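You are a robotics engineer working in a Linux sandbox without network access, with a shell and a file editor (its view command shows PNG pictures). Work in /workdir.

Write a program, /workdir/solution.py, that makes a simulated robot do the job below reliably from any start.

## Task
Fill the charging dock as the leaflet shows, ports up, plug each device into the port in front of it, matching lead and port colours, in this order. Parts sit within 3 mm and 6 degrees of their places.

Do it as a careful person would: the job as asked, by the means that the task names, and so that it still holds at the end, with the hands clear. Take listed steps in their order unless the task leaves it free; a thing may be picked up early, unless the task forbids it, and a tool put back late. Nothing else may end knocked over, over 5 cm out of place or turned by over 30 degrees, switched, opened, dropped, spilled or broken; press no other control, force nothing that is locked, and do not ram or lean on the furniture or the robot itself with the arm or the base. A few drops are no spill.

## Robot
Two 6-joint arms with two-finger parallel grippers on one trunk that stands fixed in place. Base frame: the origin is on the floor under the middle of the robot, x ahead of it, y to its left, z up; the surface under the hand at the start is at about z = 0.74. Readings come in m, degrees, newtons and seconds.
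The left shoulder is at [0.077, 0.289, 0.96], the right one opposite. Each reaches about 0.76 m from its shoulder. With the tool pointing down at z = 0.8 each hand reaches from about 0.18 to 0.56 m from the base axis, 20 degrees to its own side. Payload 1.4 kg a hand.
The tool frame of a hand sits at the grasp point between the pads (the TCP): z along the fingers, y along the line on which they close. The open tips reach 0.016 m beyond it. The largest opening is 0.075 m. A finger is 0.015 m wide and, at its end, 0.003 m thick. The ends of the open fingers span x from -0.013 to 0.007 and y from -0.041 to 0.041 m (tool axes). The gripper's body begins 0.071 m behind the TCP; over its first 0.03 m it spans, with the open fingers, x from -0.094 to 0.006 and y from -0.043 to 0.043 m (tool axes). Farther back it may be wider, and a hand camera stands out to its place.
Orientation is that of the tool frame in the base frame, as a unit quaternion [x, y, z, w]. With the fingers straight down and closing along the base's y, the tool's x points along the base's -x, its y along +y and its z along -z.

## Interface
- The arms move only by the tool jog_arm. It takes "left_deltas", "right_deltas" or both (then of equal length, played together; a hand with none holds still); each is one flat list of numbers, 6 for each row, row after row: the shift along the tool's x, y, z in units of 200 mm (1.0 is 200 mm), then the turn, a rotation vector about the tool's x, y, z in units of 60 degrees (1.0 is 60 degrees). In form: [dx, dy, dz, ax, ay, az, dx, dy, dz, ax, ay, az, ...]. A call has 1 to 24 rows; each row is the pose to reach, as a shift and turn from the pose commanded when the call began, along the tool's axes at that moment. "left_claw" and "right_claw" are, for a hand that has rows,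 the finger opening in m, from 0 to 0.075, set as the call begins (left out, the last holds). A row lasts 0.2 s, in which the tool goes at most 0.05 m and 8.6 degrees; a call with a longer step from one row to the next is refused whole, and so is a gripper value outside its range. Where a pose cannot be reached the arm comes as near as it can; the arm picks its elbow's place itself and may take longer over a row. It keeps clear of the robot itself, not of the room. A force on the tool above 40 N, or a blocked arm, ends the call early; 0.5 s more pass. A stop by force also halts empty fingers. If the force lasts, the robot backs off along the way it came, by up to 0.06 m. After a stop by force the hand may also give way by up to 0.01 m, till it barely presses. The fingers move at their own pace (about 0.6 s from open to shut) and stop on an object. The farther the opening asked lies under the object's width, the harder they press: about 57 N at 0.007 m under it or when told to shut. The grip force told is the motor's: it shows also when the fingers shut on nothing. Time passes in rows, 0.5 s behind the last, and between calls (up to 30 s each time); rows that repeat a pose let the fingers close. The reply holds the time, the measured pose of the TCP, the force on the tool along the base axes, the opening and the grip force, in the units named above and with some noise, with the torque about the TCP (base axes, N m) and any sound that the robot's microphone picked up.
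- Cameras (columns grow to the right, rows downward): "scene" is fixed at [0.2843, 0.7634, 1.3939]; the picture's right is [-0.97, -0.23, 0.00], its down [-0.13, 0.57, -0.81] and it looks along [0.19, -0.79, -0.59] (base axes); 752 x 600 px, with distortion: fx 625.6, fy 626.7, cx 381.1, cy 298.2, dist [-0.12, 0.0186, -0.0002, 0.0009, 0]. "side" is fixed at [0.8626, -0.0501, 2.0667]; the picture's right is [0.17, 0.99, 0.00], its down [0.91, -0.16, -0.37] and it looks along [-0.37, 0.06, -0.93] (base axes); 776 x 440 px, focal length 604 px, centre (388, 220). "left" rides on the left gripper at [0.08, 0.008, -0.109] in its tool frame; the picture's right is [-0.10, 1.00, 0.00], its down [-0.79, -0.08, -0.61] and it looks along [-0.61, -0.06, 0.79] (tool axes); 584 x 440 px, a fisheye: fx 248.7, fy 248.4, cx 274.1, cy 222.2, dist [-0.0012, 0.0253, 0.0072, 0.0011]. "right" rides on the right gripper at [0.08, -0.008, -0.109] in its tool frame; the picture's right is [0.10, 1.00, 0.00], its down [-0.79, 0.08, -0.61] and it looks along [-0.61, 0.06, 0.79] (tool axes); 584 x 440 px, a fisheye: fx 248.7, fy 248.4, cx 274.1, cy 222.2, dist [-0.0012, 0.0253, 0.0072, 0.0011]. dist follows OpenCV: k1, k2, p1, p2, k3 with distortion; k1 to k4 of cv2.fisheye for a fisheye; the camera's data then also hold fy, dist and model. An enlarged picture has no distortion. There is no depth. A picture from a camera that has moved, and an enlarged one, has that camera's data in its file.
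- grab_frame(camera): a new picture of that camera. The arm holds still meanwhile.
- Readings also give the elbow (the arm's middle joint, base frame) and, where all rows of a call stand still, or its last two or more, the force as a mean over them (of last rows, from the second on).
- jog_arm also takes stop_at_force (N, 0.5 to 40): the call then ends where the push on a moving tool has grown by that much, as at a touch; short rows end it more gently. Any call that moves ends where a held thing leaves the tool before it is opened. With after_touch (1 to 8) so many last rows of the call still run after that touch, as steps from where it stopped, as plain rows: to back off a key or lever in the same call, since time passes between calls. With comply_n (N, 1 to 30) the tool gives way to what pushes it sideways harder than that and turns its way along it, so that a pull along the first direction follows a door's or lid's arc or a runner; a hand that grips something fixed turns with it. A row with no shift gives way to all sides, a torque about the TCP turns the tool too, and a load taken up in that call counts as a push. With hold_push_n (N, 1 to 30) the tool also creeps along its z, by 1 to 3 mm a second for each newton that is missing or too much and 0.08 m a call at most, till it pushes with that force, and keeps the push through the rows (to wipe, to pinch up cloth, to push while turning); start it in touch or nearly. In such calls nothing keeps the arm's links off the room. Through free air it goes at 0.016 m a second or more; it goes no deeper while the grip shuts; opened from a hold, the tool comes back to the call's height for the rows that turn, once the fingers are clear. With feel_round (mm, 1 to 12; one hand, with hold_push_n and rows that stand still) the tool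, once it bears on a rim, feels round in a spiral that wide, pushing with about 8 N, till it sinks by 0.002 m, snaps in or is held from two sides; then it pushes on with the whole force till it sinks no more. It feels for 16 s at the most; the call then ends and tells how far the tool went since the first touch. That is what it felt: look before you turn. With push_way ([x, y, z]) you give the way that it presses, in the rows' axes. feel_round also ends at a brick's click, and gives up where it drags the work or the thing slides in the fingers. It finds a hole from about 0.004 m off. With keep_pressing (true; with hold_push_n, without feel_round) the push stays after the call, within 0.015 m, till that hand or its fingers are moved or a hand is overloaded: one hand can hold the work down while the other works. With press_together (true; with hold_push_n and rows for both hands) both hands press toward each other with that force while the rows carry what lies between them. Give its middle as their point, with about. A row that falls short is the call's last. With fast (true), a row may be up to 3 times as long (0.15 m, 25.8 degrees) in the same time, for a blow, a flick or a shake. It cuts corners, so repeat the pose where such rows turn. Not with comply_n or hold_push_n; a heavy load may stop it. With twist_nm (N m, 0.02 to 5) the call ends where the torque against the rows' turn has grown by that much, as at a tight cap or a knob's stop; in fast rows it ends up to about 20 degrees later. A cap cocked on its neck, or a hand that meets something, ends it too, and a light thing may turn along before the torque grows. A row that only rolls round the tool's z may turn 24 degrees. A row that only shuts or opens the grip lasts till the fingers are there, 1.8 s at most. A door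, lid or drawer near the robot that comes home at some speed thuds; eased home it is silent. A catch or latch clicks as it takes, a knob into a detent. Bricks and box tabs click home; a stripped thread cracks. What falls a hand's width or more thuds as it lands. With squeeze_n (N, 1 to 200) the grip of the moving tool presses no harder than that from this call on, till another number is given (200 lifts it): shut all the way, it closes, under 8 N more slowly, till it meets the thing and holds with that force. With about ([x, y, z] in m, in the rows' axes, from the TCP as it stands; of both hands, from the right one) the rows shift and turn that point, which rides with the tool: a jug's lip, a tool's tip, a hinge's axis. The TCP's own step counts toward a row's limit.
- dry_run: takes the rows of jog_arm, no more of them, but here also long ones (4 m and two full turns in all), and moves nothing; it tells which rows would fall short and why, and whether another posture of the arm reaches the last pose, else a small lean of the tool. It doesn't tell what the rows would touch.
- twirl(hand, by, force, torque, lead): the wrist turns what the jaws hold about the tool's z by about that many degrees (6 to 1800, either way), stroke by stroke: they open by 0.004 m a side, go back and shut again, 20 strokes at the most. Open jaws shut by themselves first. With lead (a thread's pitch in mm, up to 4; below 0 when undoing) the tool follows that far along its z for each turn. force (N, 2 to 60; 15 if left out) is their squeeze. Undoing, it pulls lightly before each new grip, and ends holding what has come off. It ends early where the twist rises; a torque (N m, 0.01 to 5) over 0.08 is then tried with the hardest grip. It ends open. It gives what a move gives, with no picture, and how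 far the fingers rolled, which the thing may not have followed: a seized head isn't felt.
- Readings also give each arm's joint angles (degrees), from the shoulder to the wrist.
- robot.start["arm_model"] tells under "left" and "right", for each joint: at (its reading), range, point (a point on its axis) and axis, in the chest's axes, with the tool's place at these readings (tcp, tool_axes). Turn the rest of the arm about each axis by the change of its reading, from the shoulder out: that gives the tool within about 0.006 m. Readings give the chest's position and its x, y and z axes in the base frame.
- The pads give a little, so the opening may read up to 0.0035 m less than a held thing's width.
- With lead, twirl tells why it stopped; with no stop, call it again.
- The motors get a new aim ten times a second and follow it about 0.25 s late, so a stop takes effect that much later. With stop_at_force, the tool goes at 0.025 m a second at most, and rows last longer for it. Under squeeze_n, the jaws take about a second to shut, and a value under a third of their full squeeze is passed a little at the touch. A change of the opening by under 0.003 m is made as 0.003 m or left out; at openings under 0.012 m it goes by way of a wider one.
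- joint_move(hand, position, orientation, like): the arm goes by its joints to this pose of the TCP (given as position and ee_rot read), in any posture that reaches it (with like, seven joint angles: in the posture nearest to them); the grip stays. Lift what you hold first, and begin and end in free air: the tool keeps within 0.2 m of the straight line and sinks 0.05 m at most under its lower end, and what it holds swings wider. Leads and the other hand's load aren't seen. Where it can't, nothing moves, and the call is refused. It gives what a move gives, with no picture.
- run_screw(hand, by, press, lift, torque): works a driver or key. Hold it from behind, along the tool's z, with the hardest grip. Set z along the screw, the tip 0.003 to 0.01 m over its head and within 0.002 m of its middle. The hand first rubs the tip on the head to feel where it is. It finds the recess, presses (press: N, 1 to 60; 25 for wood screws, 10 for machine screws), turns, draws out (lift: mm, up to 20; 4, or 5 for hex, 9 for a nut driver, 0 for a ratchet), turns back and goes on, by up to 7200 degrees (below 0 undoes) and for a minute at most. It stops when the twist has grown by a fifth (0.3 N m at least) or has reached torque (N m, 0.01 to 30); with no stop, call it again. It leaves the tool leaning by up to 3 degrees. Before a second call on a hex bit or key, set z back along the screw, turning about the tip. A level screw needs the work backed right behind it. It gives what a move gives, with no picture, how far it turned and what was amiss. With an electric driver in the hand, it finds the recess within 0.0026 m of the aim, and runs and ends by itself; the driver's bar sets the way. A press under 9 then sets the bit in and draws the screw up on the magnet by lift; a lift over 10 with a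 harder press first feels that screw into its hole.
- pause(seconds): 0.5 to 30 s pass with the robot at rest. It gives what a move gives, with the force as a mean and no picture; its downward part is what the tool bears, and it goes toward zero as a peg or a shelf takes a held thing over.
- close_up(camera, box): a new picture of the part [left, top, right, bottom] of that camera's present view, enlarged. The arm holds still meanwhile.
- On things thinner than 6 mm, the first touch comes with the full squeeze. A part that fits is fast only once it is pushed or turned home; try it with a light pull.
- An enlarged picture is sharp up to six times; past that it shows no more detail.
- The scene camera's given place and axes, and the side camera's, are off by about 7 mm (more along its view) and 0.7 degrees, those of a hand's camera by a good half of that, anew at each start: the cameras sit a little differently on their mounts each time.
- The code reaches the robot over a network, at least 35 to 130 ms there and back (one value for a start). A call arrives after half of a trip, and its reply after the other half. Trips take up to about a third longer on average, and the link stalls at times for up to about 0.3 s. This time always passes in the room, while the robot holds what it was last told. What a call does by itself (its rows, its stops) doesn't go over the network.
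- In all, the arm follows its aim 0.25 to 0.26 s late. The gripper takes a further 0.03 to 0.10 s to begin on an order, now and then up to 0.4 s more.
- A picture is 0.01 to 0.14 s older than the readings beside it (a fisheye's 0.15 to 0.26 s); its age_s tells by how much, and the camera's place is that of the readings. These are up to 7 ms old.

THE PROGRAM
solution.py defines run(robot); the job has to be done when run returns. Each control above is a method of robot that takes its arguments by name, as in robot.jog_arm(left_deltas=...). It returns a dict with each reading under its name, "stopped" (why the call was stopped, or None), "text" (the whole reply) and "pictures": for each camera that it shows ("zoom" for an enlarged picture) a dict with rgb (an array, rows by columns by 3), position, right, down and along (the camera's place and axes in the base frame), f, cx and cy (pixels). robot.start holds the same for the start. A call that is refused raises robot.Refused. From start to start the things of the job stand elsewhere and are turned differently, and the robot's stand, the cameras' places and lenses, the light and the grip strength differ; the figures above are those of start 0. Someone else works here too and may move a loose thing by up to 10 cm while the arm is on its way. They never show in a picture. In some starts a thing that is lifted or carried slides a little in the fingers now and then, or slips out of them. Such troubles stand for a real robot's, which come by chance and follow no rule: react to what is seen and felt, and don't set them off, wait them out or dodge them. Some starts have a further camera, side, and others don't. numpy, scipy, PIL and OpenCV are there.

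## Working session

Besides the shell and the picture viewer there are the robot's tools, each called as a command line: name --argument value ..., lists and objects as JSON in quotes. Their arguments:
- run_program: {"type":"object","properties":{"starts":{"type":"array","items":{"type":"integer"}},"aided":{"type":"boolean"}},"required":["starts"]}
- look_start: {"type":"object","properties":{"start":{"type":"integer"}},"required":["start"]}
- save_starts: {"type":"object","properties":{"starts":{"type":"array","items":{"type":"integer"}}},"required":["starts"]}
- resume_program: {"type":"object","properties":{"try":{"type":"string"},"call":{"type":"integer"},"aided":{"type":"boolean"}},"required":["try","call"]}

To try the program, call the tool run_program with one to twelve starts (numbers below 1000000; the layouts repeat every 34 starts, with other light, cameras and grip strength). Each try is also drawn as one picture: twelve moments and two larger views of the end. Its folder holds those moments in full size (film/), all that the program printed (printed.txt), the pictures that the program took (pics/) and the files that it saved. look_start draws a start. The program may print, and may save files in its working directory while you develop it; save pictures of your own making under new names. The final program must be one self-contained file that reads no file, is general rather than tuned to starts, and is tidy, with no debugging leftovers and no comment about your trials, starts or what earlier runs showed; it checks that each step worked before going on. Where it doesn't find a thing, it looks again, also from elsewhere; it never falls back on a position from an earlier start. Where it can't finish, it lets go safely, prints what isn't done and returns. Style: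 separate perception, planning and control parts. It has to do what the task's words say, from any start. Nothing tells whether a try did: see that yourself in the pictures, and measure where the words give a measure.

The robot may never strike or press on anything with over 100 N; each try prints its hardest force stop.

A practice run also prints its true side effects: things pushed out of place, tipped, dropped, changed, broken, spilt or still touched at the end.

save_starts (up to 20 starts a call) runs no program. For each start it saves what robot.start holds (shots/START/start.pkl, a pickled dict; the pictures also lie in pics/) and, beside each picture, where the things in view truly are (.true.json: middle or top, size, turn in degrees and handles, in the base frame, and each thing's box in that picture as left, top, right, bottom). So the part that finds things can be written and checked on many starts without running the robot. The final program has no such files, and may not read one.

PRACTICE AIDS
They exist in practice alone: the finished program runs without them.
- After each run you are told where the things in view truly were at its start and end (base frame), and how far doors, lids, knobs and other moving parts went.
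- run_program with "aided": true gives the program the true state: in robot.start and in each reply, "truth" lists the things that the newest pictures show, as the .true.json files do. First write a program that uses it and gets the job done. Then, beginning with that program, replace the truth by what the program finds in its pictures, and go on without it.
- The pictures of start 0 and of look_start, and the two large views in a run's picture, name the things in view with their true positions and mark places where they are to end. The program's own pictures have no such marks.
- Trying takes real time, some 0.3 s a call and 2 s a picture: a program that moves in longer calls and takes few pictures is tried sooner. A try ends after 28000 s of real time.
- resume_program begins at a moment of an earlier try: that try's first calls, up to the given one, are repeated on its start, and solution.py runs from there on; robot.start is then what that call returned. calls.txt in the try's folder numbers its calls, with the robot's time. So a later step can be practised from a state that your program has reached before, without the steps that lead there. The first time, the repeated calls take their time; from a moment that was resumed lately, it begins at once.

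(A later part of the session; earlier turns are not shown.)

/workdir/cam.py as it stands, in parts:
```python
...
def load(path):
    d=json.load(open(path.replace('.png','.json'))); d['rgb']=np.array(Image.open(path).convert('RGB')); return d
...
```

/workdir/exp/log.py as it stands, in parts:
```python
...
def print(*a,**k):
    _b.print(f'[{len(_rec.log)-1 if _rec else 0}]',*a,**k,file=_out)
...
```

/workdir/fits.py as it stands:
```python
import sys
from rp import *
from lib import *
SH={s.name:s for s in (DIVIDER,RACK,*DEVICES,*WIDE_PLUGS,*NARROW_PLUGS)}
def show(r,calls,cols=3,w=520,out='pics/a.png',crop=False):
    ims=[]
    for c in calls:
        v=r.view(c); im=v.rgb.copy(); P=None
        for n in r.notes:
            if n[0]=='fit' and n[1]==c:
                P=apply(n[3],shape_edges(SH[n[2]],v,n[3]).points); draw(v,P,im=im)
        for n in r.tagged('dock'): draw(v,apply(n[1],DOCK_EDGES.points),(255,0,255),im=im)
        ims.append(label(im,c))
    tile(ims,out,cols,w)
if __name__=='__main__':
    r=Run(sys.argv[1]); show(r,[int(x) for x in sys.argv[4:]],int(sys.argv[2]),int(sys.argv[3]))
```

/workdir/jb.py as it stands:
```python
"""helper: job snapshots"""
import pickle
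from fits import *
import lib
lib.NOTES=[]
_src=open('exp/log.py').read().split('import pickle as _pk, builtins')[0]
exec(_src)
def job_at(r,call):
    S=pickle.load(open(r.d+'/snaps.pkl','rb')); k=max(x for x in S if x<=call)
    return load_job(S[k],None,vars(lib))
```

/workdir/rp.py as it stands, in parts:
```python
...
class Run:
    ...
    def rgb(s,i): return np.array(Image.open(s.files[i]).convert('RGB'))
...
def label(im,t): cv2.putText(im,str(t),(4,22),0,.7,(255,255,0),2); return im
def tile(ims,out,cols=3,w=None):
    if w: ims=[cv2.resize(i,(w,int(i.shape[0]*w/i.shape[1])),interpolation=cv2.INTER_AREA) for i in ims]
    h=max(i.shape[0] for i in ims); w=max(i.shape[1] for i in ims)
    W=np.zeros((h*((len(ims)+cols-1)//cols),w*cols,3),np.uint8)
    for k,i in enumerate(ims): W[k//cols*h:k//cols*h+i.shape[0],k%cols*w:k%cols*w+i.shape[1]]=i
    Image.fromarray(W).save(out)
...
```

```bash
cd /workdir && cat an84.py && python3 an84.py 2>&1 | tail -40 | cut -c1-420
```

```text
"""lag at blocked stops and the largest without"""
import pickle,glob,sys,re,numpy as np
for d in sorted(glob.glob('runs/036_*')+glob.glob('runs/029_*')):
    log=pickle.load(open(d+'/log.pkl','rb'))[0]
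    for k,(n,kw,r) in enumerate(log):
        if n=='jog_arm' and (r.get('stopped') or 'out of reach' in r.get('text','')):
            h='left' if 'left_deltas' in kw else 'right'
            if d.endswith('80') and k>715: continue
            why=r['stopped'] or [l for l in r['text'].split('\n') if 'out of reach' in l][0]
            print(d[5:],k,h,len(kw[h+'_deltas'])//6,np.round(r[h+'_position'],3),np.round(r[h+'_joint angles']).astype(int),re.sub(r'\(the readings.*|; the comm.*|approached as far as the arm can','',why)[:120])
029_start64 1003 right 19 [ 0.348 -0.075  0.793] [ 33  19   0 136 -10  75 -16] stopped in row 5 (right hand): the held thing left the tool
029_start65 613 right 18 [ 0.38  -0.061  0.995] [12 30  0 94 60 24 66] stopped in row 4 (right hand): the force on the tool passed its limit at 60 N 
029_start65 943 right 19 [ 0.377 -0.064  0.841] [ 12  45   0 108  14  19  26] stopped in row 4 (right hand): the force on the tool changed by as much as was asked
029_start65 1161 right 19 [ 0.36  -0.132  0.761] [  8  38   0 125  16  58  92] stopped in row 17 (right hand): the force on the tool changed by as much as was asked
029_start66 641 right 8 [ 0.506 -0.029  0.948] [ 13  42   0  85  30  30 118] right hand out of reach, : row 3 (row 3: joint 6 at its end (1 is at the shoulder); short by 0.006 m and 1.0 degrees)
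029_start67 1149 right 5 [ 0.503 -0.087  0.864] [ 6 58  0 70 58 33 97] stopped in row 1 (right hand): the arm was blocked
029_start67 1166 right 9 [ 0.507 -0.076  0.869] [  7  60   0  86  18   8 118] right hand out of reach, : row 8 (row 8: joint 6 at its end (1 is at the shoulder); short by 0.002 m and 3.0 degrees)
029_start67 1171 right 15 [ 0.506 -0.08   0.861] [  7  64   0  84  16   3 116] stopped in row 8 (right hand): the force on the tool changed by as much as was asked
029_start67 1173 right 7 [ 0.503 -0.1    0.864] [ 4 79  0 54 85  4 64] right hand out of reach, : row 5 (row 5: joint 4, 5 at its end (1 is at the shoulder); short by 0.008 m and 1.0 degrees)
029_start68 897 right 13 [ 0.502 -0.031  0.916] [ 13  46   0  88  22  27 118] right hand out of reach, : row 5 (row 5: joint 6 at its end (1 is at the shoulder); short by 0.001 m and 3.0 degrees)
029_start68 1009 right 5 [ 0.5   -0.018  0.893] [ 26  52   0  51  62  57 -59] stopped in row 5 (right hand): the force on the tool passed its limit at 40 N 
029_start68 1010 right 8 [ 0.499 -0.015  0.881] [ 27  53   0  52  61  57 -59] stopped in row 8 (right hand): the force on the tool passed its limit at 44 N 
029_start68 1080 right 7 [ 0.505 -0.022  0.907] [31 67  0 17 82 94 31] right hand out of reach, : row 2 (row 2: the arm can't take that pose from this posture; short by 0.008 m and 2.0 degree
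029_start68 1106 right 21 [ 0.305 -0.016  0.805] [ 28  31   0 138 -28  25 -50] stopped in row 10 (right hand): the force on the tool changed by as much as was asked
029_start69 835 left 20 [0.354 0.006 1.028] [ 59  15   0  85  54 136  42] left hand out of reach, : row 18 (row 18: the arm would meet the other arm; short by 0.011 m and 1.0 degrees)
029_start69 836 right 6 [0.5   0.017 0.899] [ 26  45   0  69  36  45 -49] right hand out of reach, : row 4 (row 4: the arm would meet the other arm; short by 0.003 m and 0.0 degrees)
029_start69 1121 right 9 [ 0.504 -0.026  0.892] [32 67  0 20 80 98 33] right hand out of reach, : row 4 (row 4: the arm can't take that pose from this posture; short by 0.002 m and 3.0 degree
029_start69 1174 right 5 [ 0.504 -0.025  0.877] [ 20  48   0  69  54  65 114] stopped in row 5 (right hand): the force on the tool passed its limit at 40 N 
029_start69 1175 right 9 [ 0.507 -0.022  0.877] [ 20  48   0  69  54  66 116] stopped in row 8 (right hand): the force on the tool passed its limit at 44 N 
036_start71 328 right 6 [ 0.366 -0.038  0.866] [ 38  28   0  96  45  72 -53] stopped in row 6 (right hand): the held thing left the tool
036_start72 1037 left 5 [ 0.499 -0.132  0.863] [ 52  61   0  48  33 129  40] stopped in row 5 (left hand): the force on the tool passed its limit at 42 N 
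036_start74 878 right 5 [ 0.42  -0.285  0.793] [  3  19   0 154 -45  92   2] stopped in row 5 (right hand): the arm was blocked
036_start74 879 right 13 [ 0.42  -0.284  0.794] [  3  19   0 154 -45  92   2] stopped in row 11 (right hand): the arm was blocked
036_start74 880 right 8 [ 0.42  -0.285  0.793] [  3  19   0 153 -44  92   2] stopped in row 7 (right hand): the arm was blocked
036_start74 881 right 9 [ 0.42  -0.285  0.793] [  3  19   0 153 -44  91   1] stopped in row 7 (right hand): the arm was blocked
036_start74 895 right 3 [ 0.383 -0.285  0.775] [  4  16   0 153 -29  92   1] stopped in row 3 (right hand): the arm was blocked
036_start76 768 right 5 [ 0.427 -0.123  0.795] [ 35  26   0 138 -32 118  21] stopped in row 5 (right hand): the force on the tool passed its limit at 40 N 
036_start76 769 right 9 [ 0.428 -0.122  0.795] [ 34  26   0 138 -32 117  21] stopped in row 9 (right hand): the arm was blocked
036_start76 780 right 4 [ 0.382 -0.135  0.767] [ 35  25   0 139 -19 113  20] stopped in row 4 (right hand): the arm was blocked
036_start76 936 right 5 [ 0.429 -0.124  0.799] [ 31  26   0 123  -1 109  23] stopped in row 5 (right hand): the force on the tool passed its limit at 41 N 
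036_start76 937 right 24 [ 0.43  -0.124  0.798] [ 31  26   0 123  -2 110  23] stopped in row 6 (right hand): the force on the tool passed its limit at 40 N 
036_start76 938 right 7 [ 0.43  -0.124  0.798] [ 31  26   0 122  -1 109  23] stopped in row 6 (right hand): the force on the tool passed its limit at 46 N 
036_start76 939 right 7 [ 0.431 -0.124  0.798] [ 31  26   0 123  -2 110  23] stopped in row 6 (right hand): the force on the tool passed its limit at 47 N 
036_start76 940 right 13 [ 0.431 -0.123  0.798] [ 31  26   0 122  -1 110  23] stopped in row 9 (right hand): the force on the tool passed its limit at 40 N 
036_start76 941 right 8 [ 0.431 -0.124  0.798] [ 31  26   0 123  -2 110  23] stopped in row 6 (right hand): the force on the tool passed its limit at 46 N 
036_start76 942 right 9 [ 0.431 -0.124  0.798] [ 31  26   0 122  -2 110  23] stopped in row 6 (right hand): the force on the tool passed its limit at 47 N 
036_start76 1070 right 5 [ 0.425 -0.123  0.787] [ 36  29   0 141 -40 120  22] stopped in row 5 (right hand): the arm was blocked
036_start77 314 left 19 [0.606 0.184 0.907] [ 9 37  0 80 19 79 -9] stopped in row 4 (left hand): the held thing left the tool
036_start77 729 right 13 [ 0.501 -0.067  0.911] [ 27  50   0  47  72  74 -60] right hand out of reach, : row 3 (row 3: the arm would meet the other arm; short by 0.002 m and 4.0 degrees)
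036_start80 714 right 21 [0.465 0.081 0.956] [ 35  71   0   3  81  54 -32] stopped in row 15 (right hand): the force on the tool passed its limit at 40 N 
```

```bash
cd /workdir && python3 - <<'E'
import pickle,numpy as np
np.set_printoptions(linewidth=220,suppress=True,precision=1)
for run,ks in (('036_start74',range(874,897)),('036_start76',range(765,782))):
    log=pickle.load(open(f'runs/{run}/log.pkl','rb'))[0]
    for k in ks:
        n,kw,r=log[k]
        if n!='jog_arm' or 'right_deltas' not in kw: print(k,n); continue
        d=np.array(kw['right_deltas']).reshape(-1,6)*np.r_[[200]*3,[60]*3]
        print(k,len(d),d[-1],'pos',np.array(r['right_position'])*1000,'F',np.array(r['right_ft_force']),(r['stopped'] or '')[:330])
E
grep -n "^\[8[789][0-9]\]" runs/036_start74/out.txt | cut -c1-200
```

```text
874 5 [23.5 -0.7 -4.1  0.1  5.  -0.2] pos [ 413.5 -284.2  788.5] F [ 3.2  0.3 12.6] 
875 5 [23.4 -0.7 -3.9  0.1  5.  -0.2] pos [ 412.2 -283.9  787.2] F [ 7.   0.3 13.7] 
876 24 [-33.2   0.9   2.   -0.1  -7.    0.2] pos [ 414.8 -284.   789.3] F [ 4.4 -0.5  6.2] 
877 5 [ 50.9  -1.6 -11.2   0.1  11.   -0.3] pos [ 409.9 -284.9  783.5] F [ 9.2  1.7 15.6] 
878 5 [18.7 -0.5 -2.7  0.   4.  -0.1] pos [ 419.8 -285.   793.1] F [-5.6  0.8  7.6] stopped in row 5 (right hand): the arm was blocked; the commanded pose is now the measured one
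879 13 [ 59.3 -15.1 -18.5   3.9  14.4  -1.6] pos [ 419.9 -284.5  793.5] F [ 0.1  0.5 -0.7] stopped in row 11 (right hand): the arm was blocked; the commanded pose is now the measured one
880 8 [134.9  -4.2 -62.2   0.3  32.7  -0.8] pos [ 419.9 -284.6  793.4] F [-2.9  0.1  4.9] stopped in row 7 (right hand): the arm was blocked; the commanded pose is now the measured one
881 9 [149.3  -5.2 -73.9   0.3  36.5  -1. ] pos [ 420.  -285.1  793.3] F [-5.4  0.8  4.8] stopped in row 7 (right hand): the arm was blocked; the commanded pose is now the measured one
882 5 [-2.7  1.5 -2.   0.2  0.3  0.3] pos [ 419.5 -283.3  794.4] F [10.4  0.  -9.9] 
883 5 [ 0. -0.  0.  0. -0. -0.] pos [ 419.5 -283.3  794.4] F [  9.6  -0.4 -10.3] 
884 4 [-11.6   0.1  -8.9  -0.   -0.    0. ] pos [ 410.5 -284.4  800.8] F [-0.5  0.1 -2.5] 
885 jog_arm
886 6 [ 2.4 -0.   1.8  0.   0.  -0. ] pos [ 411.7 -284.5  800.2] F [-0.1  0.   3.5] 
887 close_up
888 close_up
889 16 [ 1.  -0.3 11.4  0.3  0.5 -0.3] pos [ 389.2 -285.2  771.2] F [-15.6   1.3   7.4] 
890 4 [-31.2   0.8  -0.7  -0.   -7.3   0.2] pos [ 391.5 -284.9  775.9] F [-10.5   0.   -3. ] 
891 4 [-27.5   0.7   1.5   0.   -6.4   0.2] pos [ 393.3 -284.   778.9] F [-13.7  -0.8  -5.3] 
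892 4 [-24.4   0.    1.8  -0.1  -5.4   0.4] pos [ 394.9 -284.7  782.9] F [-20.    0.9  -2.6] 
893 close_up
894 close_up
895 3 [-22.3   0.9   3.6   0.3  -5.1  -0.1] pos [ 382.7 -284.7  775.3] F [-3.8 -0.2  3.4] stopped in row 3 (right hand): the arm was blocked; the commanded pose is now the measured one
896 4 [-0. -0. -0. -0. -0.  0.] pos [ 389.1 -284.5  779.5] F [-1.8  1.   3.8] 
765 5 [ 44.4 -12.5  -6.8   1.2   9.3  -3.7] pos [ 416.1 -126.   785. ] F [ 4.8  2.7 25.5] 
766 5 [16.3 -4.1 -1.4  0.4  3.4 -1.3] pos [ 415.7 -127.1  783.5] F [-3.5 -0.9 31.4] 
767 24 [-41.3   8.7  -0.6  -1.1  -8.5   3.3] pos [ 416.9 -125.8  786.1] F [-4.2 -1.8 23.5] 
768 5 [ 56.  -15.9  -9.5   1.5  11.9  -4.5] pos [ 427.1 -122.9  795.2] F [-1.   0.8  7.7] stopped in row 5 (right hand): the force on the tool passed its limit at 40 N (the readings are from after the stop); the commanded pose is now the measured one
769 9 [133.2 -53.7 -58.5   3.3  33.3 -13.9] pos [ 428.  -121.6  795.2] F [-0.4 -2.2  3.9] stopped in row 9 (right hand): the arm was blocked; the commanded pose is now the measured one
770 5 [ 4.2 -0.4 -4.7 -0.1  2.5 -1. ] pos [ 420.6 -122.4  794.5] F [ 2.9 -0.1  1.9] 
771 5 [ 0.  0. -0.  0. -0.  0.] pos [ 420.6 -122.4  794.5] F [3.2 0.6 2. ] 
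772 4 [-11.4  -0.6  -9.1   0.    0.   -0. ] pos [ 411.2 -127.   798.4] F [-0.4 -0.5 -1.4] 
773 jog_arm
774 6 [ 2.4  0.1  1.9 -0.  -0.   0. ] pos [ 411.3 -126.7  797.6] F [-0.9 -0.7  5.8] 
775 close_up
776 close_up
777 16 [ 1.8  0.4 12.1 -0.6 -1.5  0.2] pos [ 390.6 -132.2  769.4] F [-17.3  -0.3   7.8] 
778 4 [-31.1   4.6   0.7   0.   -7.6   3. ] pos [ 392.2 -131.5  771.3] F [-14.9   0.5  -1.2] 
779 4 [-29.    4.5   2.    0.2  -6.3   2.5] pos [ 393.9 -131.4  773.7] F [-20.1  -1.5  -4.7] 
780 4 [-26.3   4.6   1.6  -0.1  -6.    2.7] pos [ 382.4 -134.6  767.3] F [-1.2  0.4 -1.3] stopped in row 4 (right hand): the arm was blocked; the commanded pose is now the measured one
781 4 [-0. -0. -0. -0.  0.  0.] pos [ 389.8 -131.8  772. ] F [-0.6  2.1 -0.9] 
514:[870]   dip [ 0.17 -0.04  7.55  0.08  0.05  0.01] [-1.7  0.6  4. ]
515:[871]   press 5 0 [-0.9  -0.37  5.02 -0.13  0.3  -0.09] [-1.8 -0.5  6.8] set()
516:[872]   press 10 0 [-3.21 -1.44  1.93 -0.04  0.97 -0.04] [ 0.7  1.4 10.7] set()
517:[873]   press 10 3.5 [-3.26 -1.    2.14 -0.13  0.61 -0.09] [4.3 0.3 3. ] set()
518:[874]   press 15 0 [-7.03 -0.69 -2.28 -0.05  1.47 -0.03] [ 3.2  0.3 12.6] set()
519:[875]   press 20 0 [-8.35 -0.42 -3.6  -0.15  1.58  0.17] [ 7.   0.3 13.7] set()
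520:[876]   press 13 5 [-5.76 -0.54 -1.46 -0.15  1.47 -0.09] [ 4.4 -0.5  6.2] set()
521:[877]   press 24 0 [-11.06  -1.51  -7.56  -0.28   2.7    0.12] [ 9.2  1.7 15.6] set()
522:[878]   STOP the right arm was stopped: stopped in row 5 (right hand): the arm was blocked; the commanded pose is now the measured one
523:[878]   press 28 0 [ 0.12 -1.39  2.9   0.05 -0.82 -0.15] [-5.6  0.8  7.6] set()
524:[879]   STOP the right arm was stopped: stopped in row 11 (right hand): the arm was blocked; the commanded pose is now the measured one
525:[879]   press 18 6 [ 0.14 -0.95  3.27 -0.21 -0.66  0.11] [ 0.1  0.5 -0.7] set()
526:[880]   STOP the right arm was stopped: stopped in row 7 (right hand): the arm was blocked; the commanded pose is now the measured one
527:[880]   press 32 0 [ 0.06 -1.05  3.12 -0.16 -0.45  0.01] [-2.9  0.1  4.9] set()
528:[881]   STOP the right arm was stopped: stopped in row 7 (right hand): the arm was blocked; the commanded pose is now the measured one
529:[881]   press 36 0 [ 0.11 -1.43  2.95 -0.06 -0.29  0.31] [-5.4  0.8  4.8] set()
530:[883]   down [-0.84  0.35  3.79 -0.14  0.72  0.42] [  9.6  -0.4 -10.3] False
531:[884]   WATCH 113 58 [-0.41  0.81  0.42] -0.24
532:[887]    anchor 0.63 79 [ 0.04 -0.1  -0.17 -0.01  0.09  0.05]
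533:[887]   gauge wide yellow plug 1 0.71 72 0.28 [-0.3   0.02  0.25  0.37  0.1   0.07]
534:[888]    anchor 0.71 87 [ 0.42  0.92  1.49 -0.07 -0.14  0.17]
535:[888]   side 0.68 52 [ 1.12  0.02  0.31  0.01 -0.54  0.01]
536:[888]   align [-9.3  -1.11  0.61 -0.14  2.6   0.27]
537:[890]   home [-31.48  -1.9  -24.85  -0.74   9.32   0.57] [-10.5   0.   -3. ]
538:[891]   home [-29.17  -1.14 -21.54  -1.07   7.98   0.52] [-13.7  -0.8  -5.3]
539:[892]   home [-27.26  -1.51 -17.45  -0.44   7.12   0.57] [-20.    0.9  -2.6]
540:[893]    anchor 0.13 4 [-0.47  1.75  0.01  0.1   0.03 -0.03]
541:[893]   gauge wide yellow plug 1 0.64 54 0.55 [-0.6   0.07 -0.4   0.29  0.31  0.1 ]
542:[894]    anchor 0.9 122 [ 0.83  0.73  1.22 -0.09 -0.08  0.22]
543:[894]   side 0.36 30 [-5.78 -0.33  1.75  0.26 -5.11  0.28]
544:[895] SETBACK the right arm was stopped: stopped in row 3 (right hand): the arm was blocked; the commanded pose is now the measured one
545:[897]   examine 15.8 [0.8] [-0.46 -0.2   0.02 -1.02  0.36 -0.45]
546:[897] ASIDE wide yellow plug -0.2 [ 243.23 -370.66  744.5 ] [0.5  0.87 0.  ]
```

```bash
cd /workdir && cat an81.py an85.py an83.py && python3 an83.py 036 | head -60
```

```text
"""an81.py BATCH W|N first count: the last own look before each first press"""
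import sys,re,glob
from fits import *
ims=[]
for d in sorted(glob.glob(f'runs/{sys.argv[1]}_*')):
    r=Run(d); lines=open(d+'/out.txt').read().split('\n'); last=None
    for i,l in enumerate(lines):
        m=re.match(r'\[(\d+)\] +gauge (wide|narrow) (\w+) plug',l)
        if m: last=(int(m[1]),m[2],m[3])
        m=re.match(r'\[(\d+)\] +TRY (\d)',l)
        if m and last[1][0].upper()==sys.argv[2] and m[2]=='0':
            pr=[]
            for k in lines[i+1:i+30]:
                if ' press ' in k: pr.append(k.split()[2])
                if ' down ' in k or 'TRY' in k: ok=k.endswith('True') and 'down' in k; break
            ims.append((r,last[0],f'{r.seed}:{last[0]} {last[2][0]} {pr[-1] if pr else ""} {"" if ok else "X"}'))
out=[]
print(len(ims))
for r,c,t in ims[int(sys.argv[3]):][:int(sys.argv[4])]:
    im=r.rgb(c); h,w=im.shape[:2]; im=im[:int(h*.6)]
    out.append(label(cv2.resize(im,(266,160),interpolation=cv2.INTER_AREA),t))
tile(out,'pics/a.png',6)
from fits import *
r=Run(sys.argv[1]); ims=[]
for c in sys.argv[4:]:
    c=max(x for x in r.files if x<=int(c)); ims.append(label(r.rgb(c),c))
tile(ims,'pics/a.png',int(sys.argv[2]),int(sys.argv[3]))
"""layout of the lead at each wide pick"""
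import re
from jb import *
near={(71,892),(74,700),(75,746),(76,517),(76,752),(76,1054),(76,1206),(81,510),(81,863)}
close={(73,961),(75,615),(76,925),(77,1048),(79,745),(70,1572)}
for d in sorted(glob.glob(f'runs/{sys.argv[1]}_*')):
    r=Run(d); lines=open(d+'/out.txt').read().split('\n'); pick=None; last=None
    for i,l in enumerate(lines):
        m=re.match(r'\[(\d+)\] PICK wide (\w+) plug \S+ (\w+)',l)
        if m: pick=(int(m[1]),m[2],m[3]); passes=0
        if 'PASS' in l: passes=1
        m=re.match(r'\[(\d+)\] +gauge (wide|narrow)',l)
        if m: last=(int(m[1]),m[2])
        if re.match(r'\[(\d+)\] +TRY 0',l) and last[1]=='wide':
            j=job_at(r,pick[0]); L=[x for x in j.scene.leads if x.colour==pick[1]][0]
            w=L.wide.middle-L.port.frame[:3,3]; h=heading(L.wide.frame[:3,2]); R=turn(Z,-h)
            n=None if L.narrow.frame is None else (R@(L.narrow.middle-L.wide.middle))[:2]*1000
            nxt=[k for k in lines[i:] if re.search(r'\] plug narrow',k)][:1]
            p=np.array(re.findall(r'\[([^\[\]]*)\]',nxt[0])[1].split(),float)-L.port.frame[:3,3]*1000 if nxt else None
            print(r.seed,last[0],pick[1][0],pick[2][0],'P' if passes else ' ','wide',(w[:2]*1000).round(),'head',round(h),'drag',round(heading(-w)-h),'narrow',None if n is None else n.round(),'->',None if p is None else p[:2].round(),'NEAR' if (r.seed,last[0]) in near else 'close' if (r.seed,last[0]) in close else '')
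70 449 r l   wide [-165. -161.] head 42 drag 2 narrow [13. 62.] -> None 
70 1294 w l P wide [-111. -118.] head 33 drag 14 narrow [-14.  19.] -> None 
70 1429 b l   wide [-182. -149.] head 33 drag 6 narrow [ 3. 48.] -> None 
70 1572 y l   wide [-204. -114.] head 34 drag -5 narrow [ 13. -39.] -> None close
71 464 r l P wide [-163. -231.] head -124 drag 179 narrow [-0. 38.] -> None 
71 607 w r   wide [-211. -118.] head 73 drag -44 narrow [  5. -28.] -> None 
71 755 b l   wide [-202. -124.] head 38 drag -6 narrow [ 10. -74.] -> None 
71 892 y r   wide [-199. -117.] head 41 drag -11 narrow [-13. -38.] -> None NEAR
72 635 r r P wide [-159. -140.] head 41 drag 0 narrow [15. 38.] -> None 
72 783 w l   wide [-213. -111.] head 37 drag -10 narrow [ 14. -53.] -> None 
72 968 b r   wide [-207. -122.] head 31 drag -1 narrow [ 12. -40.] -> None 
72 1248 y r P wide [-147. -147.] head 40 drag 5 narrow [15. 72.] -> None 
73 655 r r   wide [-245. -119.] head 27 drag -1 narrow [28. 49.] -> None 
73 801 w r   wide [-244. -123.] head 24 drag 3 narrow [19. 34.] -> None 
73 961 b r   wide [-218.  -59.] head 16 drag -1 narrow [  5. -49.] -> None close
73 1102 y r   wide [-249.  -72.] head 25 drag -9 narrow [ -5. -33.] -> None 
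74 410 r r   wide [-172. -161.] head 42 drag 1 narrow [11. 43.] -> None 
74 547 w r   wide [-214.  -93.] head 32 drag -9 narrow [-10. -44.] -> None 
74 700 b r   wide [-205. -111.] head 40 drag -12 narrow [-10. -34.] -> None NEAR
74 866 y r   wide [-180. -145.] head 30 drag 8 narrow [-8. 25.] -> None 
74 1036 y r P wide [-119. -159.] head 59 drag -6 narrow [-6. 37.] -> None 
75 472 r r   wide [-179. -150.] head 36 drag 4 narrow [ 8. 73.] -> None 
75 615 w r   wide [-229.  -73.] head 16 drag 1 narrow [ -2. -25.] -> None close
75 746 b r   wide [-183.  -90.] head 35 drag -9 narrow [  1. -39.] -> None NEAR
75 899 y r   wide [-216.  -75.] head 29 drag -10 narrow [ -7. -29.] -> None 
76 517 r l   wide [-203. -120.] head 37 drag -6 narrow [ 11. -64.] -> None NEAR
76 752 w r   wide [-210. -127.] head 34 drag -2 narrow [ 10. -36.] -> None NEAR
76 925 w r   wide [-165.  -49.] head 10 drag 7 narrow [  19. -177.] -> None close
76 1054 w r   wide [-139.  -97.] head 33 drag 2 narrow [ 32. -82.] -> None NEAR
76 1206 b r   wide [-218.  -95.] head 35 drag -12 narrow [ -8. -34.] -> None NEAR
76 1358 y r   wide [-202. -114.] head 41 drag -11 narrow [ -9. -22.] -> None 
77 507 r l   wide [-177. -147.] head 37 drag 3 narrow [14. 83.] -> None 
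77 663 w r   wide [-188. -153.] head 35 drag 4 narrow [20. 41.] -> None 
77 868 b r   wide [-215.  -97.] head 29 drag -5 narrow [ 14. -80.] -> None 
77 1048 y r   wide [-194. -134.] head 35 drag 0 narrow [25. 54.] -> None close
78 391 r l   wide [-179. -153.] head 35 drag 5 narrow [ 9. 64.] -> None 
78 534 w l   wide [-177. -139.] head 36 drag 2 narrow [ 6. 32.] -> None 
78 677 b l   wide [-179. -156.] head 36 drag 5 narrow [ 5. 62.] -> None 
78 815 y r   wide [-200. -135.] head 26 drag 8 narrow [ 9. 26.] -> None 
79 429 r l   wide [-192. -183.] head 41 drag 2 narrow [12. 64.] -> None 
79 588 w l   wide [-184. -196.] head 29 drag 17 narrow [-9. 70.] -> None 
79 745 b r   wide [-212. -156.] head 44 drag -8 narrow [ 14. -45.] -> None close
79 926 y r   wide [-225. -137.] head 32 drag -1 narrow [  8. -59.] -> None 
80 675 r r   wide [-225. -130.] head 24 drag 6 narrow [ 0. 76.] -> None 
81 510 r r   wide [-212. -166.] head 44 drag -6 narrow [  7. -54.] -> None NEAR
81 682 w l   wide [-228. -132.] head 31 drag -1 narrow [ -5. -23.] -> None 
81 863 b r   wide [-199. -188.] head 32 drag 11 narrow [22. 40.] -> None NEAR
81 1018 y r   wide [-195. -124.] head 44 drag -11 narrow [-13. -41.] -> None 
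```

```bash
cd /workdir && sed -n 1,150p src/40_scene.py
```

```text
# ======================================================================
# Perception: what is known of the table
# ======================================================================

UNEXPLORED = Solid.box(pose((0.5, 0, 0.81)), (0.64, 1.2, 0.15))
TABLE_AREA = np.array([(0.17, -0.66), (0.8, 0.62)])


class Canopy:
    """The room that the cord of a seated plug may take up: a mound around the plug's tail."""

    def __init__(self, tail):
        self.top = tail + 0.04 * Z
        self.corners = self.top + lattice((-0.15, 0.15), (-0.15, 0.15), (-0.3, 0))

    def distance(self, points):
        """How high points are above the mound."""
        aside = np.linalg.norm((points - self.top)[..., :2], axis=-1)
        return points[..., 2] - self.top[2] + 2 * np.maximum(aside - 0.045, 0)


@dataclass(eq=False)
class Place:
    """Where a part can be left: on the table, `depth` deep in its `host` or else in the dock, or to the other hand's `taking`."""
    seat: np.ndarray
    depth: float = 0.0
    host: "Part" = None
    fee: float = 0.0
    taking: "Grip" = None

    @property
    def frame(self):
        return self.seat if self.host is None else self.host.frame @ self.seat

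    @property
    def is_socket(self):
        return self.host is not None and self.host.shape.has_port

    @property
    def most_tilt(self):
        """How far from upright a hand may work here."""
        return 58 if self.depth else 100

    @property
    def mouth(self):
        return self.frame @ pose(self.depth * Z)


@dataclass(eq=False)
class Part:
    """A loose thing. It has no frame while it is lost or held, and no place unless it was left in one."""
    shape: Shape
    frame: np.ndarray = None
    place: Place = None
    snapped: bool = False

    @property
    def middle(self):
        return apply(self.frame, self.shape.body.centre)

    @property
    def tail(self):
        return apply(self.frame, self.shape.size[2] * Z)

    @property
    def depth(self):
        return self.place.depth if self.place else 0.0

    @property
    def solid(self):
        return self.shape.solid(self.frame)

    @property
    def standing(self):
        return self.frame is not None and self.frame[2, 2] > 0.9

    @property
    def is_loose_plug(self):
        return self.shape.is_plug and not self.depth

    @property
    def grip_frame(self):
        """The pose to plan a grip on."""
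        return squared(self.shape, self.frame) if self.is_loose_plug else self.frame

    def sits_in(self, places):
        """Whether the part is in one of some places, the right way up and all the way down."""
        if self.place not in places or not self.standing:
            return False
        return self.snapped if self.shape.is_plug else abs(self.height) < 3 * MM

    @property
    def height(self):
        """How far the part stands above its place."""
        return (inverse(self.place.frame) @ self.frame)[2, 3]

    def forget(self):
        self.frame, self.place, self.snapped = None, None, False


@dataclass(eq=False)
class Lead:
    """A lead's plugs, the dock's port and the device's socket that they belong in, and the `haunt` to look for them first."""
    wide: Part
    narrow: Part
    port: Place
    socket: Place
    haunt: np.ndarray = None
    tugs: int = 0
    attempts: int = 0

    @property
    def colour(self):
        return self.wide.shape.body.tint

    @property
    def ends(self):
        return (self.wide, self.port), (self.narrow, self.socket)

    @property
    def open_ends(self):
        return [(plug, goal) for plug, goal in self.ends if not plug.sits_in([goal])]

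    @property
    def loose_plugs(self):
        return [plug for plug in (self.wide, self.narrow) if plug.is_loose_plug]

    @property
    def lost_plugs(self):
        return [plug for plug in self.loose_plugs if plug.frame is None]

    @property
    def waiting_spot(self):
        """Where on the table a plug's tip is handiest: toward the right shoulder, with the cord stretched out from the port."""
        port = self.port.frame[:3, 3]
        back = np.clip(port[0] - 0.21, 0.2, 0.25)
        return np.array([port[0] - back, port[1] - np.sqrt(0.27 ** 2 - back ** 2), TABLE_Z])

    @property
    def outward(self):
        return unit((self.waiting_spot - self.port.frame[:3, 3]) * (1, 1, 0))

    @property
    def lay_by(self):
        return self.waiting_spot - 0.07 * self.outward

    @property
    def haunts(self):
```

```bash
cd /workdir && sed -n 150,292p src/40_scene.py && python3 - <<'E'
from fits import *
ims=[]
for s,c in [(71,892),(74,700),(75,746),(76,517),(76,752),(76,1206),(81,510),(81,863)]:
    r=Run(f'runs/036_start{s}')
    for k in (c,c+1):
        if k in r.files: ims.append(label(cv2.resize(r.rgb(k),(400,340),interpolation=cv2.INTER_AREA),f'{s}:{k}'))
tile(ims,'pics/a.png',4)
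E
```

```text
    def haunts(self):
        """Where a lead that has been handled is likely to be, each as a middle and half a width."""
        bay = (self.port.frame + self.socket.frame)[:3, 3] / 2 - 0.03 * X
        return [] if self.haunt is None else [(self.haunt, 0.09), (self.lay_by, 0.16), (bay, 0.13)]

    @property
    def is_laid_out(self):
        """Whether the narrow plug will stay within reach when the wide one is taken to its port."""
        if len(self.loose_plugs) < 2 or self.tugs >= 3:
            return True
        return self.narrow.frame is not None and np.linalg.norm(self.narrow.middle - self.waiting_spot) < 0.085

    def tether(self, plug=None):
        """Where the cord leaves a seated plug, other than the given one; None if there is none."""
        tails = [other.tail for other, _ in self.ends if other.depth and other is not plug]
        return tails[0] if tails else None

    def can_reach(self, point):
        return self.tether() is None or np.linalg.norm(point - self.tether()) < LEAD_LENGTH

    @property
    def tips(self):
        return np.array([plug.frame[:3, 3] for plug in self.loose_plugs if plug.frame is not None])

    def distance_to_tips(self, points):
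        return np.linalg.norm(points[:, None] - self.tips, axis=-1).min(1)

    def place_at(self, plug, frame):
        """The port that a plug stands in if it has some pose, or else None."""
        goal = dict(self.ends)[plug]
        return goal if frame[2, 2] > 0.9 and apart(frame, goal.frame)[0] < 10 * MM else None

    def adopt(self, options, least_merit):
        """Gives the lost plugs the best poses on offer that go together. Tells whether none is lost then."""
        for merit, frame, plug in sorted(options, key=lambda option: -option[0]):
            gaps = [np.linalg.norm(apply(frame, plug.shape.body.centre) - other.middle) for other, _ in self.ends if other.frame is not None]
            if merit > least_merit and plug.frame is None and all(11 * MM < length < LEAD_LENGTH for length in gaps):
                plug.frame, plug.place = frame, self.place_at(plug, frame)
                print("  plug", plug.shape.name, round(merit, 2), frame[:3, 3] * 1000, frame[:3, 2], frame[2, 0].round(2))
        return not self.lost_plugs

    def stir(self):
        """Forgets where the loose plugs were: the cord drags them along."""
        for plug in self.loose_plugs:
            plug.forget()


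class Scene:
    """The dock and the parts, in a base frame that is pinned to the dock."""

    def __init__(self):
        self.dock, self.slots, self.pockets, self.leads = None, [], [], []
        self.rack = Part(RACK)
        self.rack_slots = [Place(slot, RACK.size[2] - slot[2, 3], self.rack) for slot in RACK_SLOTS]
        self.dividers = [Part(DIVIDER, None, place) for place in self.rack_slots[1:]]
        self.devices = [Part(DEVICES[0], None, self.rack_slots[0])] + [Part(shape) for shape in DEVICES[1:]]
        self.plugs, self.stand = [], ROBOT_STAND
        self.cells = level_grid(*TABLE_AREA.T, TABLE_Z, 4 * MM)
        self.bare = np.zeros(self.cells.shape[:2], bool)
        self.surveyed = False

    @property
    def parts(self):
        return [self.rack, *self.dividers, *self.devices, *self.plugs]

    def set_dock(self, frame):
        self.dock = frame
        self.slots, self.pockets, ports = (
            [Place(frame @ pose((x, y, -depth)), depth) for y in ys]
            for x, ys, depth in ((ROW_X, SLOT_Y, SLOT_DEPTH), (ROW_X, BAY_Y, POCKET_DEPTH), (PORT_X, BAY_Y, WIDE_PLUGS[0].tip)))
        for wide, narrow, port, device in zip(WIDE_PLUGS, NARROW_PLUGS, ports, self.devices):
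            socket = Place(pose((device.shape.size[2] - narrow.tip) * Z), narrow.tip, device)
            self.leads.append(Lead(Part(wide), Part(narrow), port, socket))
            self.plugs += self.leads[-1].loose_plugs

    def place_stand(self, shift):
        self.stand = [solid.placed(pose(shift)) for solid in ROBOT_STAND]

    def set_rack(self, frame):
        """Puts the rack somewhere, with all that stands in it."""
        self.rack.frame = frame
        for part in self.within(self.rack_slots):
            part.frame = part.place.frame

    def loose_ends(self):
        """What is not done yet."""
        ends = [(part, self.slots) for part in self.dividers]
        ends += [(part, self.pockets[k:k + 1]) for k, part in enumerate(self.devices)]
        ends += [(plug, [goal]) for lead in self.leads for plug, goal in lead.ends]
        return [part for part, goals in ends if not part.sits_in(goals)]

    def lead_of(self, plug):
        return next(lead for lead in self.leads if plug in (lead.wide, lead.narrow))

    def within(self, places):
        return [part for part in self.parts if part.place in places]

    def empty(self, places):
        return [place for place in places if not any(part.place is place for part in self.parts)]

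    def solids(self, *without):
        """Everything of known place, but for some parts."""
        solids = [part.solid for part in self.parts if part.frame is not None and part not in without]
        if self.dock is not None:
            solids += [solid.placed(self.dock) for solid in DOCK_SOLIDS]
        return solids + self.stand

    def canopies(self):
        return [Canopy(plug.tail) for plug in self.plugs if plug.depth]

    def stalks(self):
        """The first stretch of cord above each seated plug."""
        return [Solid.rod(plug.tail, plug.tail + 0.025 * Z, 10 * MM) for plug in self.plugs if plug.depth]

    def obstacles(self, *without):
        """What an arm has to keep clear of: till the next survey after a surprise, that is the whole table."""
        return self.solids(*without) + self.canopies() + [UNEXPLORED] * (not self.surveyed)

    def landmarks(self, place, view):
        """The edges of what a deep place is in."""
        host = place.host
        if host is None:
            return DOCK_EDGES.placed(self.dock)
        edges = shape_edges(host.shape, view, host.frame)
        return (Edges.join([edges, RACK_EDGES]) if host is self.rack else edges).placed(host.frame)

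    def note_bare(self, view):
        """Keeps track of where nothing lies on the table."""
        ratios = cv2.GaussianBlur(view.image, (0, 0), 0.8) / view.table
        other = np.max([likeness(ratios, name) for name in (*COLOURS, "black")], 0)
        bare = view.sample(view.project(self.cells), (other < 0.1 + 1.5 * likeness(ratios, "table")).astype(np.float32))
        seen = view.sees(self.cells, self.solids())
        self.bare[seen] = bare[seen] > 0.5

    def free_spots(self, part, room):
        """Points of the table with nothing else within some distance."""
        free = self.bare.copy()
        if part.frame is not None:
            free |= part.solid.distance(self.cells + 3 * MM * Z) < 8 * MM
        for solid in self.solids(part):
            free &= solid.distance(self.cells + 3 * MM * Z) > 6 * MM
        spots = ndimage.distance_transform_edt(np.pad(free, 1), 4 * MM)[1:-1, 1:-1] > room
        return self.cells[::7, ::7][spots[::7, ::7]]
```

View /workdir/pics/a.png

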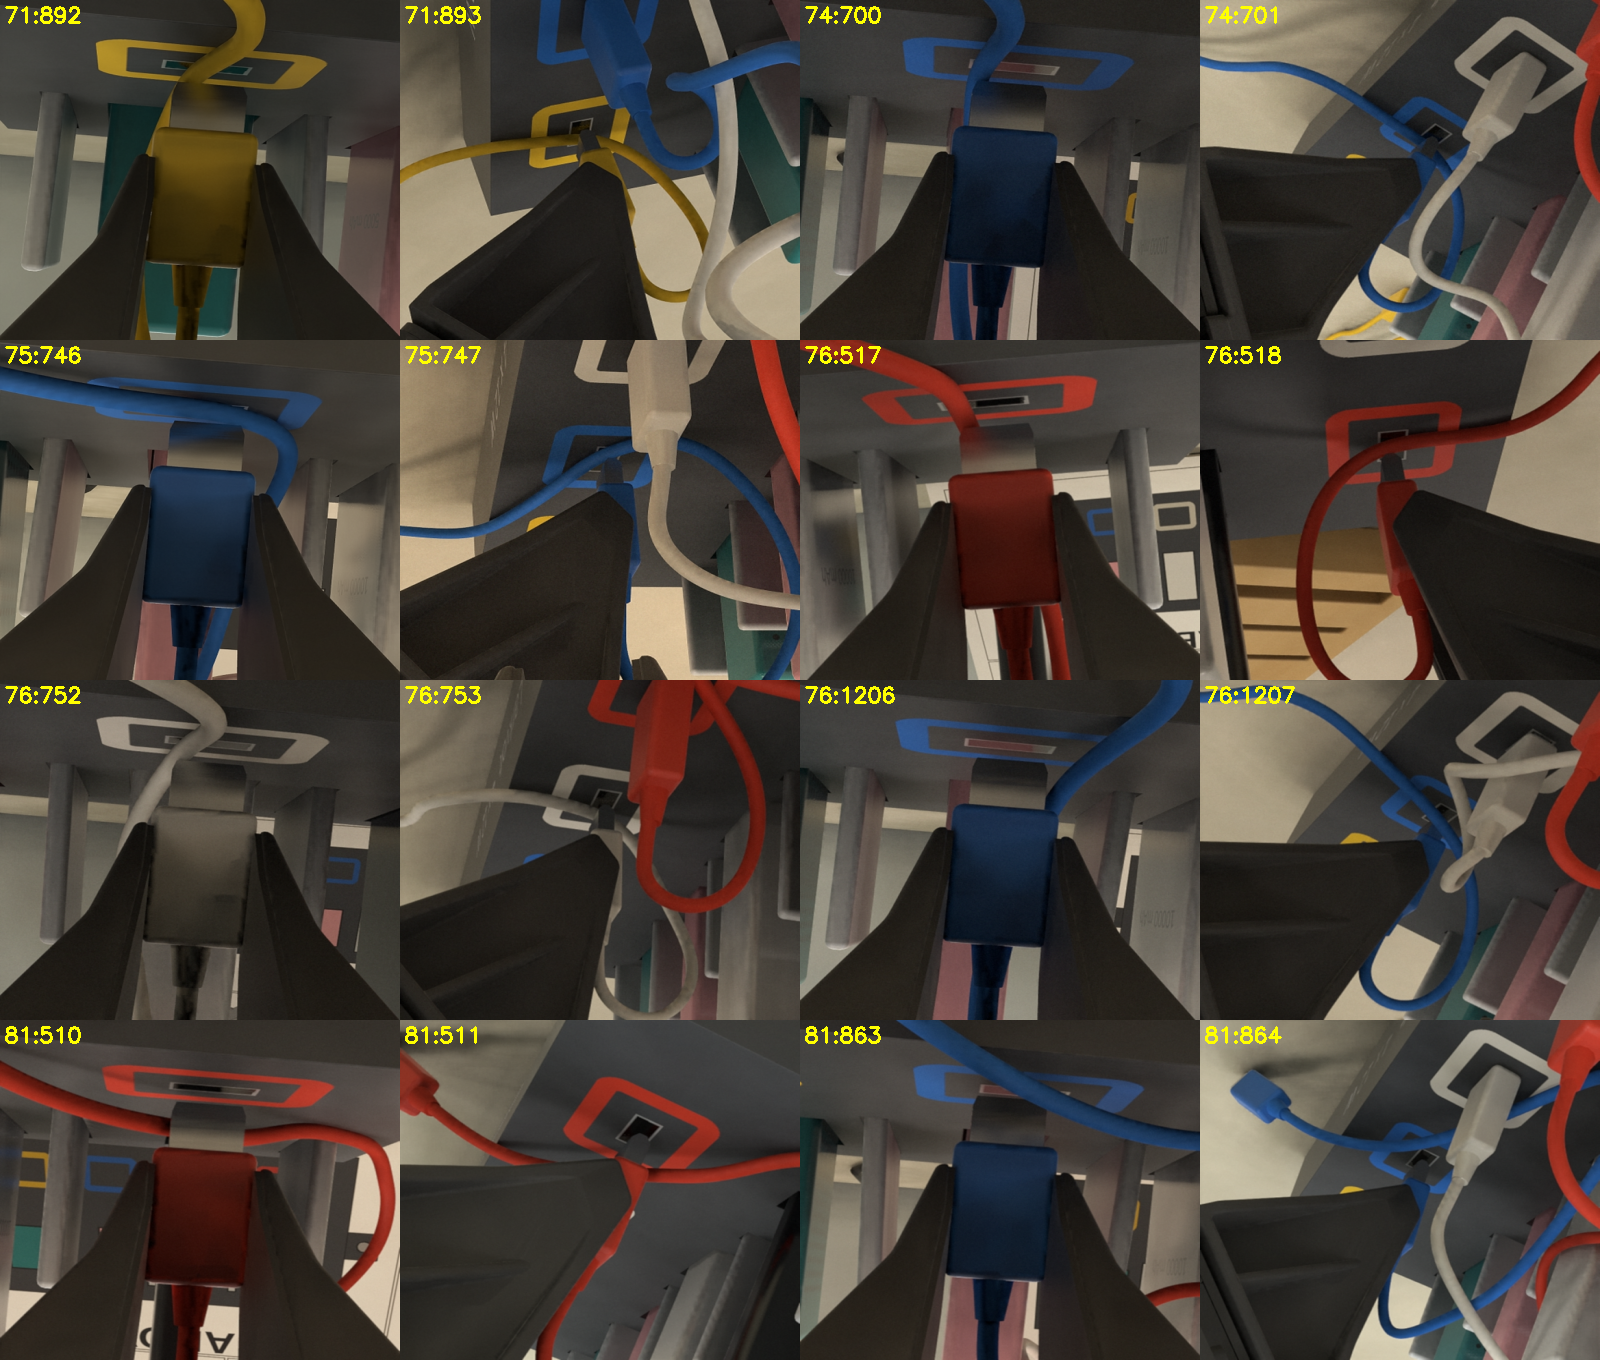

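```bash
cd /workdir && grep -n "PORT_X\|RING_SIZE\|LEAD_LENGTH\|LEASH\|^DIVIDER\|^DEVICES\|^WIDE_PLUGS\|^NARROW_PLUGS\|^DOCK_SIZE\|SLOT_Y =" -A1 src/10_parts.py src/30_dock.py | cut -c1-220 | head -40 && python3 - <<'E'
from fits import *
ims=[]
for s,c,t in [(70,449,'L'),(70,1429,'L'),(73,655,'L'),(73,801,'L'),(74,410,'L'),(74,866,'L'),(77,663,'L'),(78,677,'L'),(78,815,'L'),(79,588,'L'),(71,607,'R'),(71,755,'R'),(72,783,'R'),(72,968,'R'),(73,1102,'R'),(74,547,'R'),(75,899,'R'),(77,868,'R'),(79,926,'R'),(81,1018,'R')]:
    r=Run(f'runs/036_start{s}')
    for k in (c,c+1):
        k=k if k in r.files else c
        ims.append(label(cv2.resize(r.rgb(k),(200,180),interpolation=cv2.INTER_AREA),f'{s}:{k} {t}'))
tile(ims,'pics/a.png',8)
E
```

```text
src/10_parts.py:8:DOCK_SIZE = np.array([140, 260, 36]) * MM
src/10_parts.py-9-DOCK_SOLIDS = [Solid.box(pose(-DOCK_SIZE[2] / 2 * Z), DOCK_SIZE), Solid.box(pose((0, 0, -0.032)), (0.026, 0.306, 0.008))]
--
src/10_parts.py:11:PORT_X = -43 * MM
src/10_parts.py:12:SLOT_Y = np.array([112, 56, 0, -56, -112]) * MM
src/10_parts.py-13-BAY_Y = np.array([84, 28, -28, -84]) * MM
--
src/10_parts.py:18:RING_SIZE = np.array([30, 36, 1]) * MM
src/10_parts.py-19-SOCKET_RIM, SOCKET_HOLE = np.array([(5.2, 11.0), (3.8, 9.7)]) * MM
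src/10_parts.py:20:CORD_RADIUS, LEAD_LENGTH, LEASH = 1.75 * MM, 0.38, 0.26
src/10_parts.py-21-
--
src/10_parts.py:103:DIVIDER = Shape("divider", [Block.upright(55.5, 4.5, 0, 60, 1.3, "grey")])
src/10_parts.py-104-RACK = Shape("rack", [Block.upright(80, 219, 0, 20.5, 0.3, "wood")])
--
src/10_parts.py:106:DEVICES = (
src/10_parts.py-107-    Shape("phone", [Block.upright(59, 10, 0, 124, 2, "black")], True),
--
src/10_parts.py:112:WIDE_PLUGS = tuple(Shape(f"wide {colour} plug", [Block.upright(9, 16.8, 8.7, 34.4, 1.6, colour),
src/10_parts.py-113-                                                 Block.upright(4.5, 12, 0, 8.7, 0.4, "")]) for colour in COLOURS)
src/10_parts.py:114:NARROW_PLUGS = tuple(Shape(f"narrow {colour} plug", [Block.upright(7.5, 12.9, 6.5, 32.2, 1.3, colour),
src/10_parts.py-115-                                                     Block.upright(2.7, 8.4, 0, 6.5, 0.4, "")]) for colour in COLOURS)
--
src/30_dock.py:12:        parts.append(Edges.rectangle((PORT_X, y, 0), RING_SIZE, colour, "dock", 5.5 * MM))
src/30_dock.py:13:        parts.append(Edges.rectangle((PORT_X, y, 0), (20 * MM, 26 * MM), "dock", colour, 1.5 * MM))
src/30_dock.py-14-    return Edges.join(parts)
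--
src/30_dock.py:49:        score = sum(np.sqrt(mean_at(name, ring + (PORT_X, y), yaw) * mean_at("dock", around + (PORT_X, y), yaw))
src/30_dock.py-50-                    * (0.4 if name == "white" else 1.0) for name, y in zip(COLOURS, BAY_Y))
```

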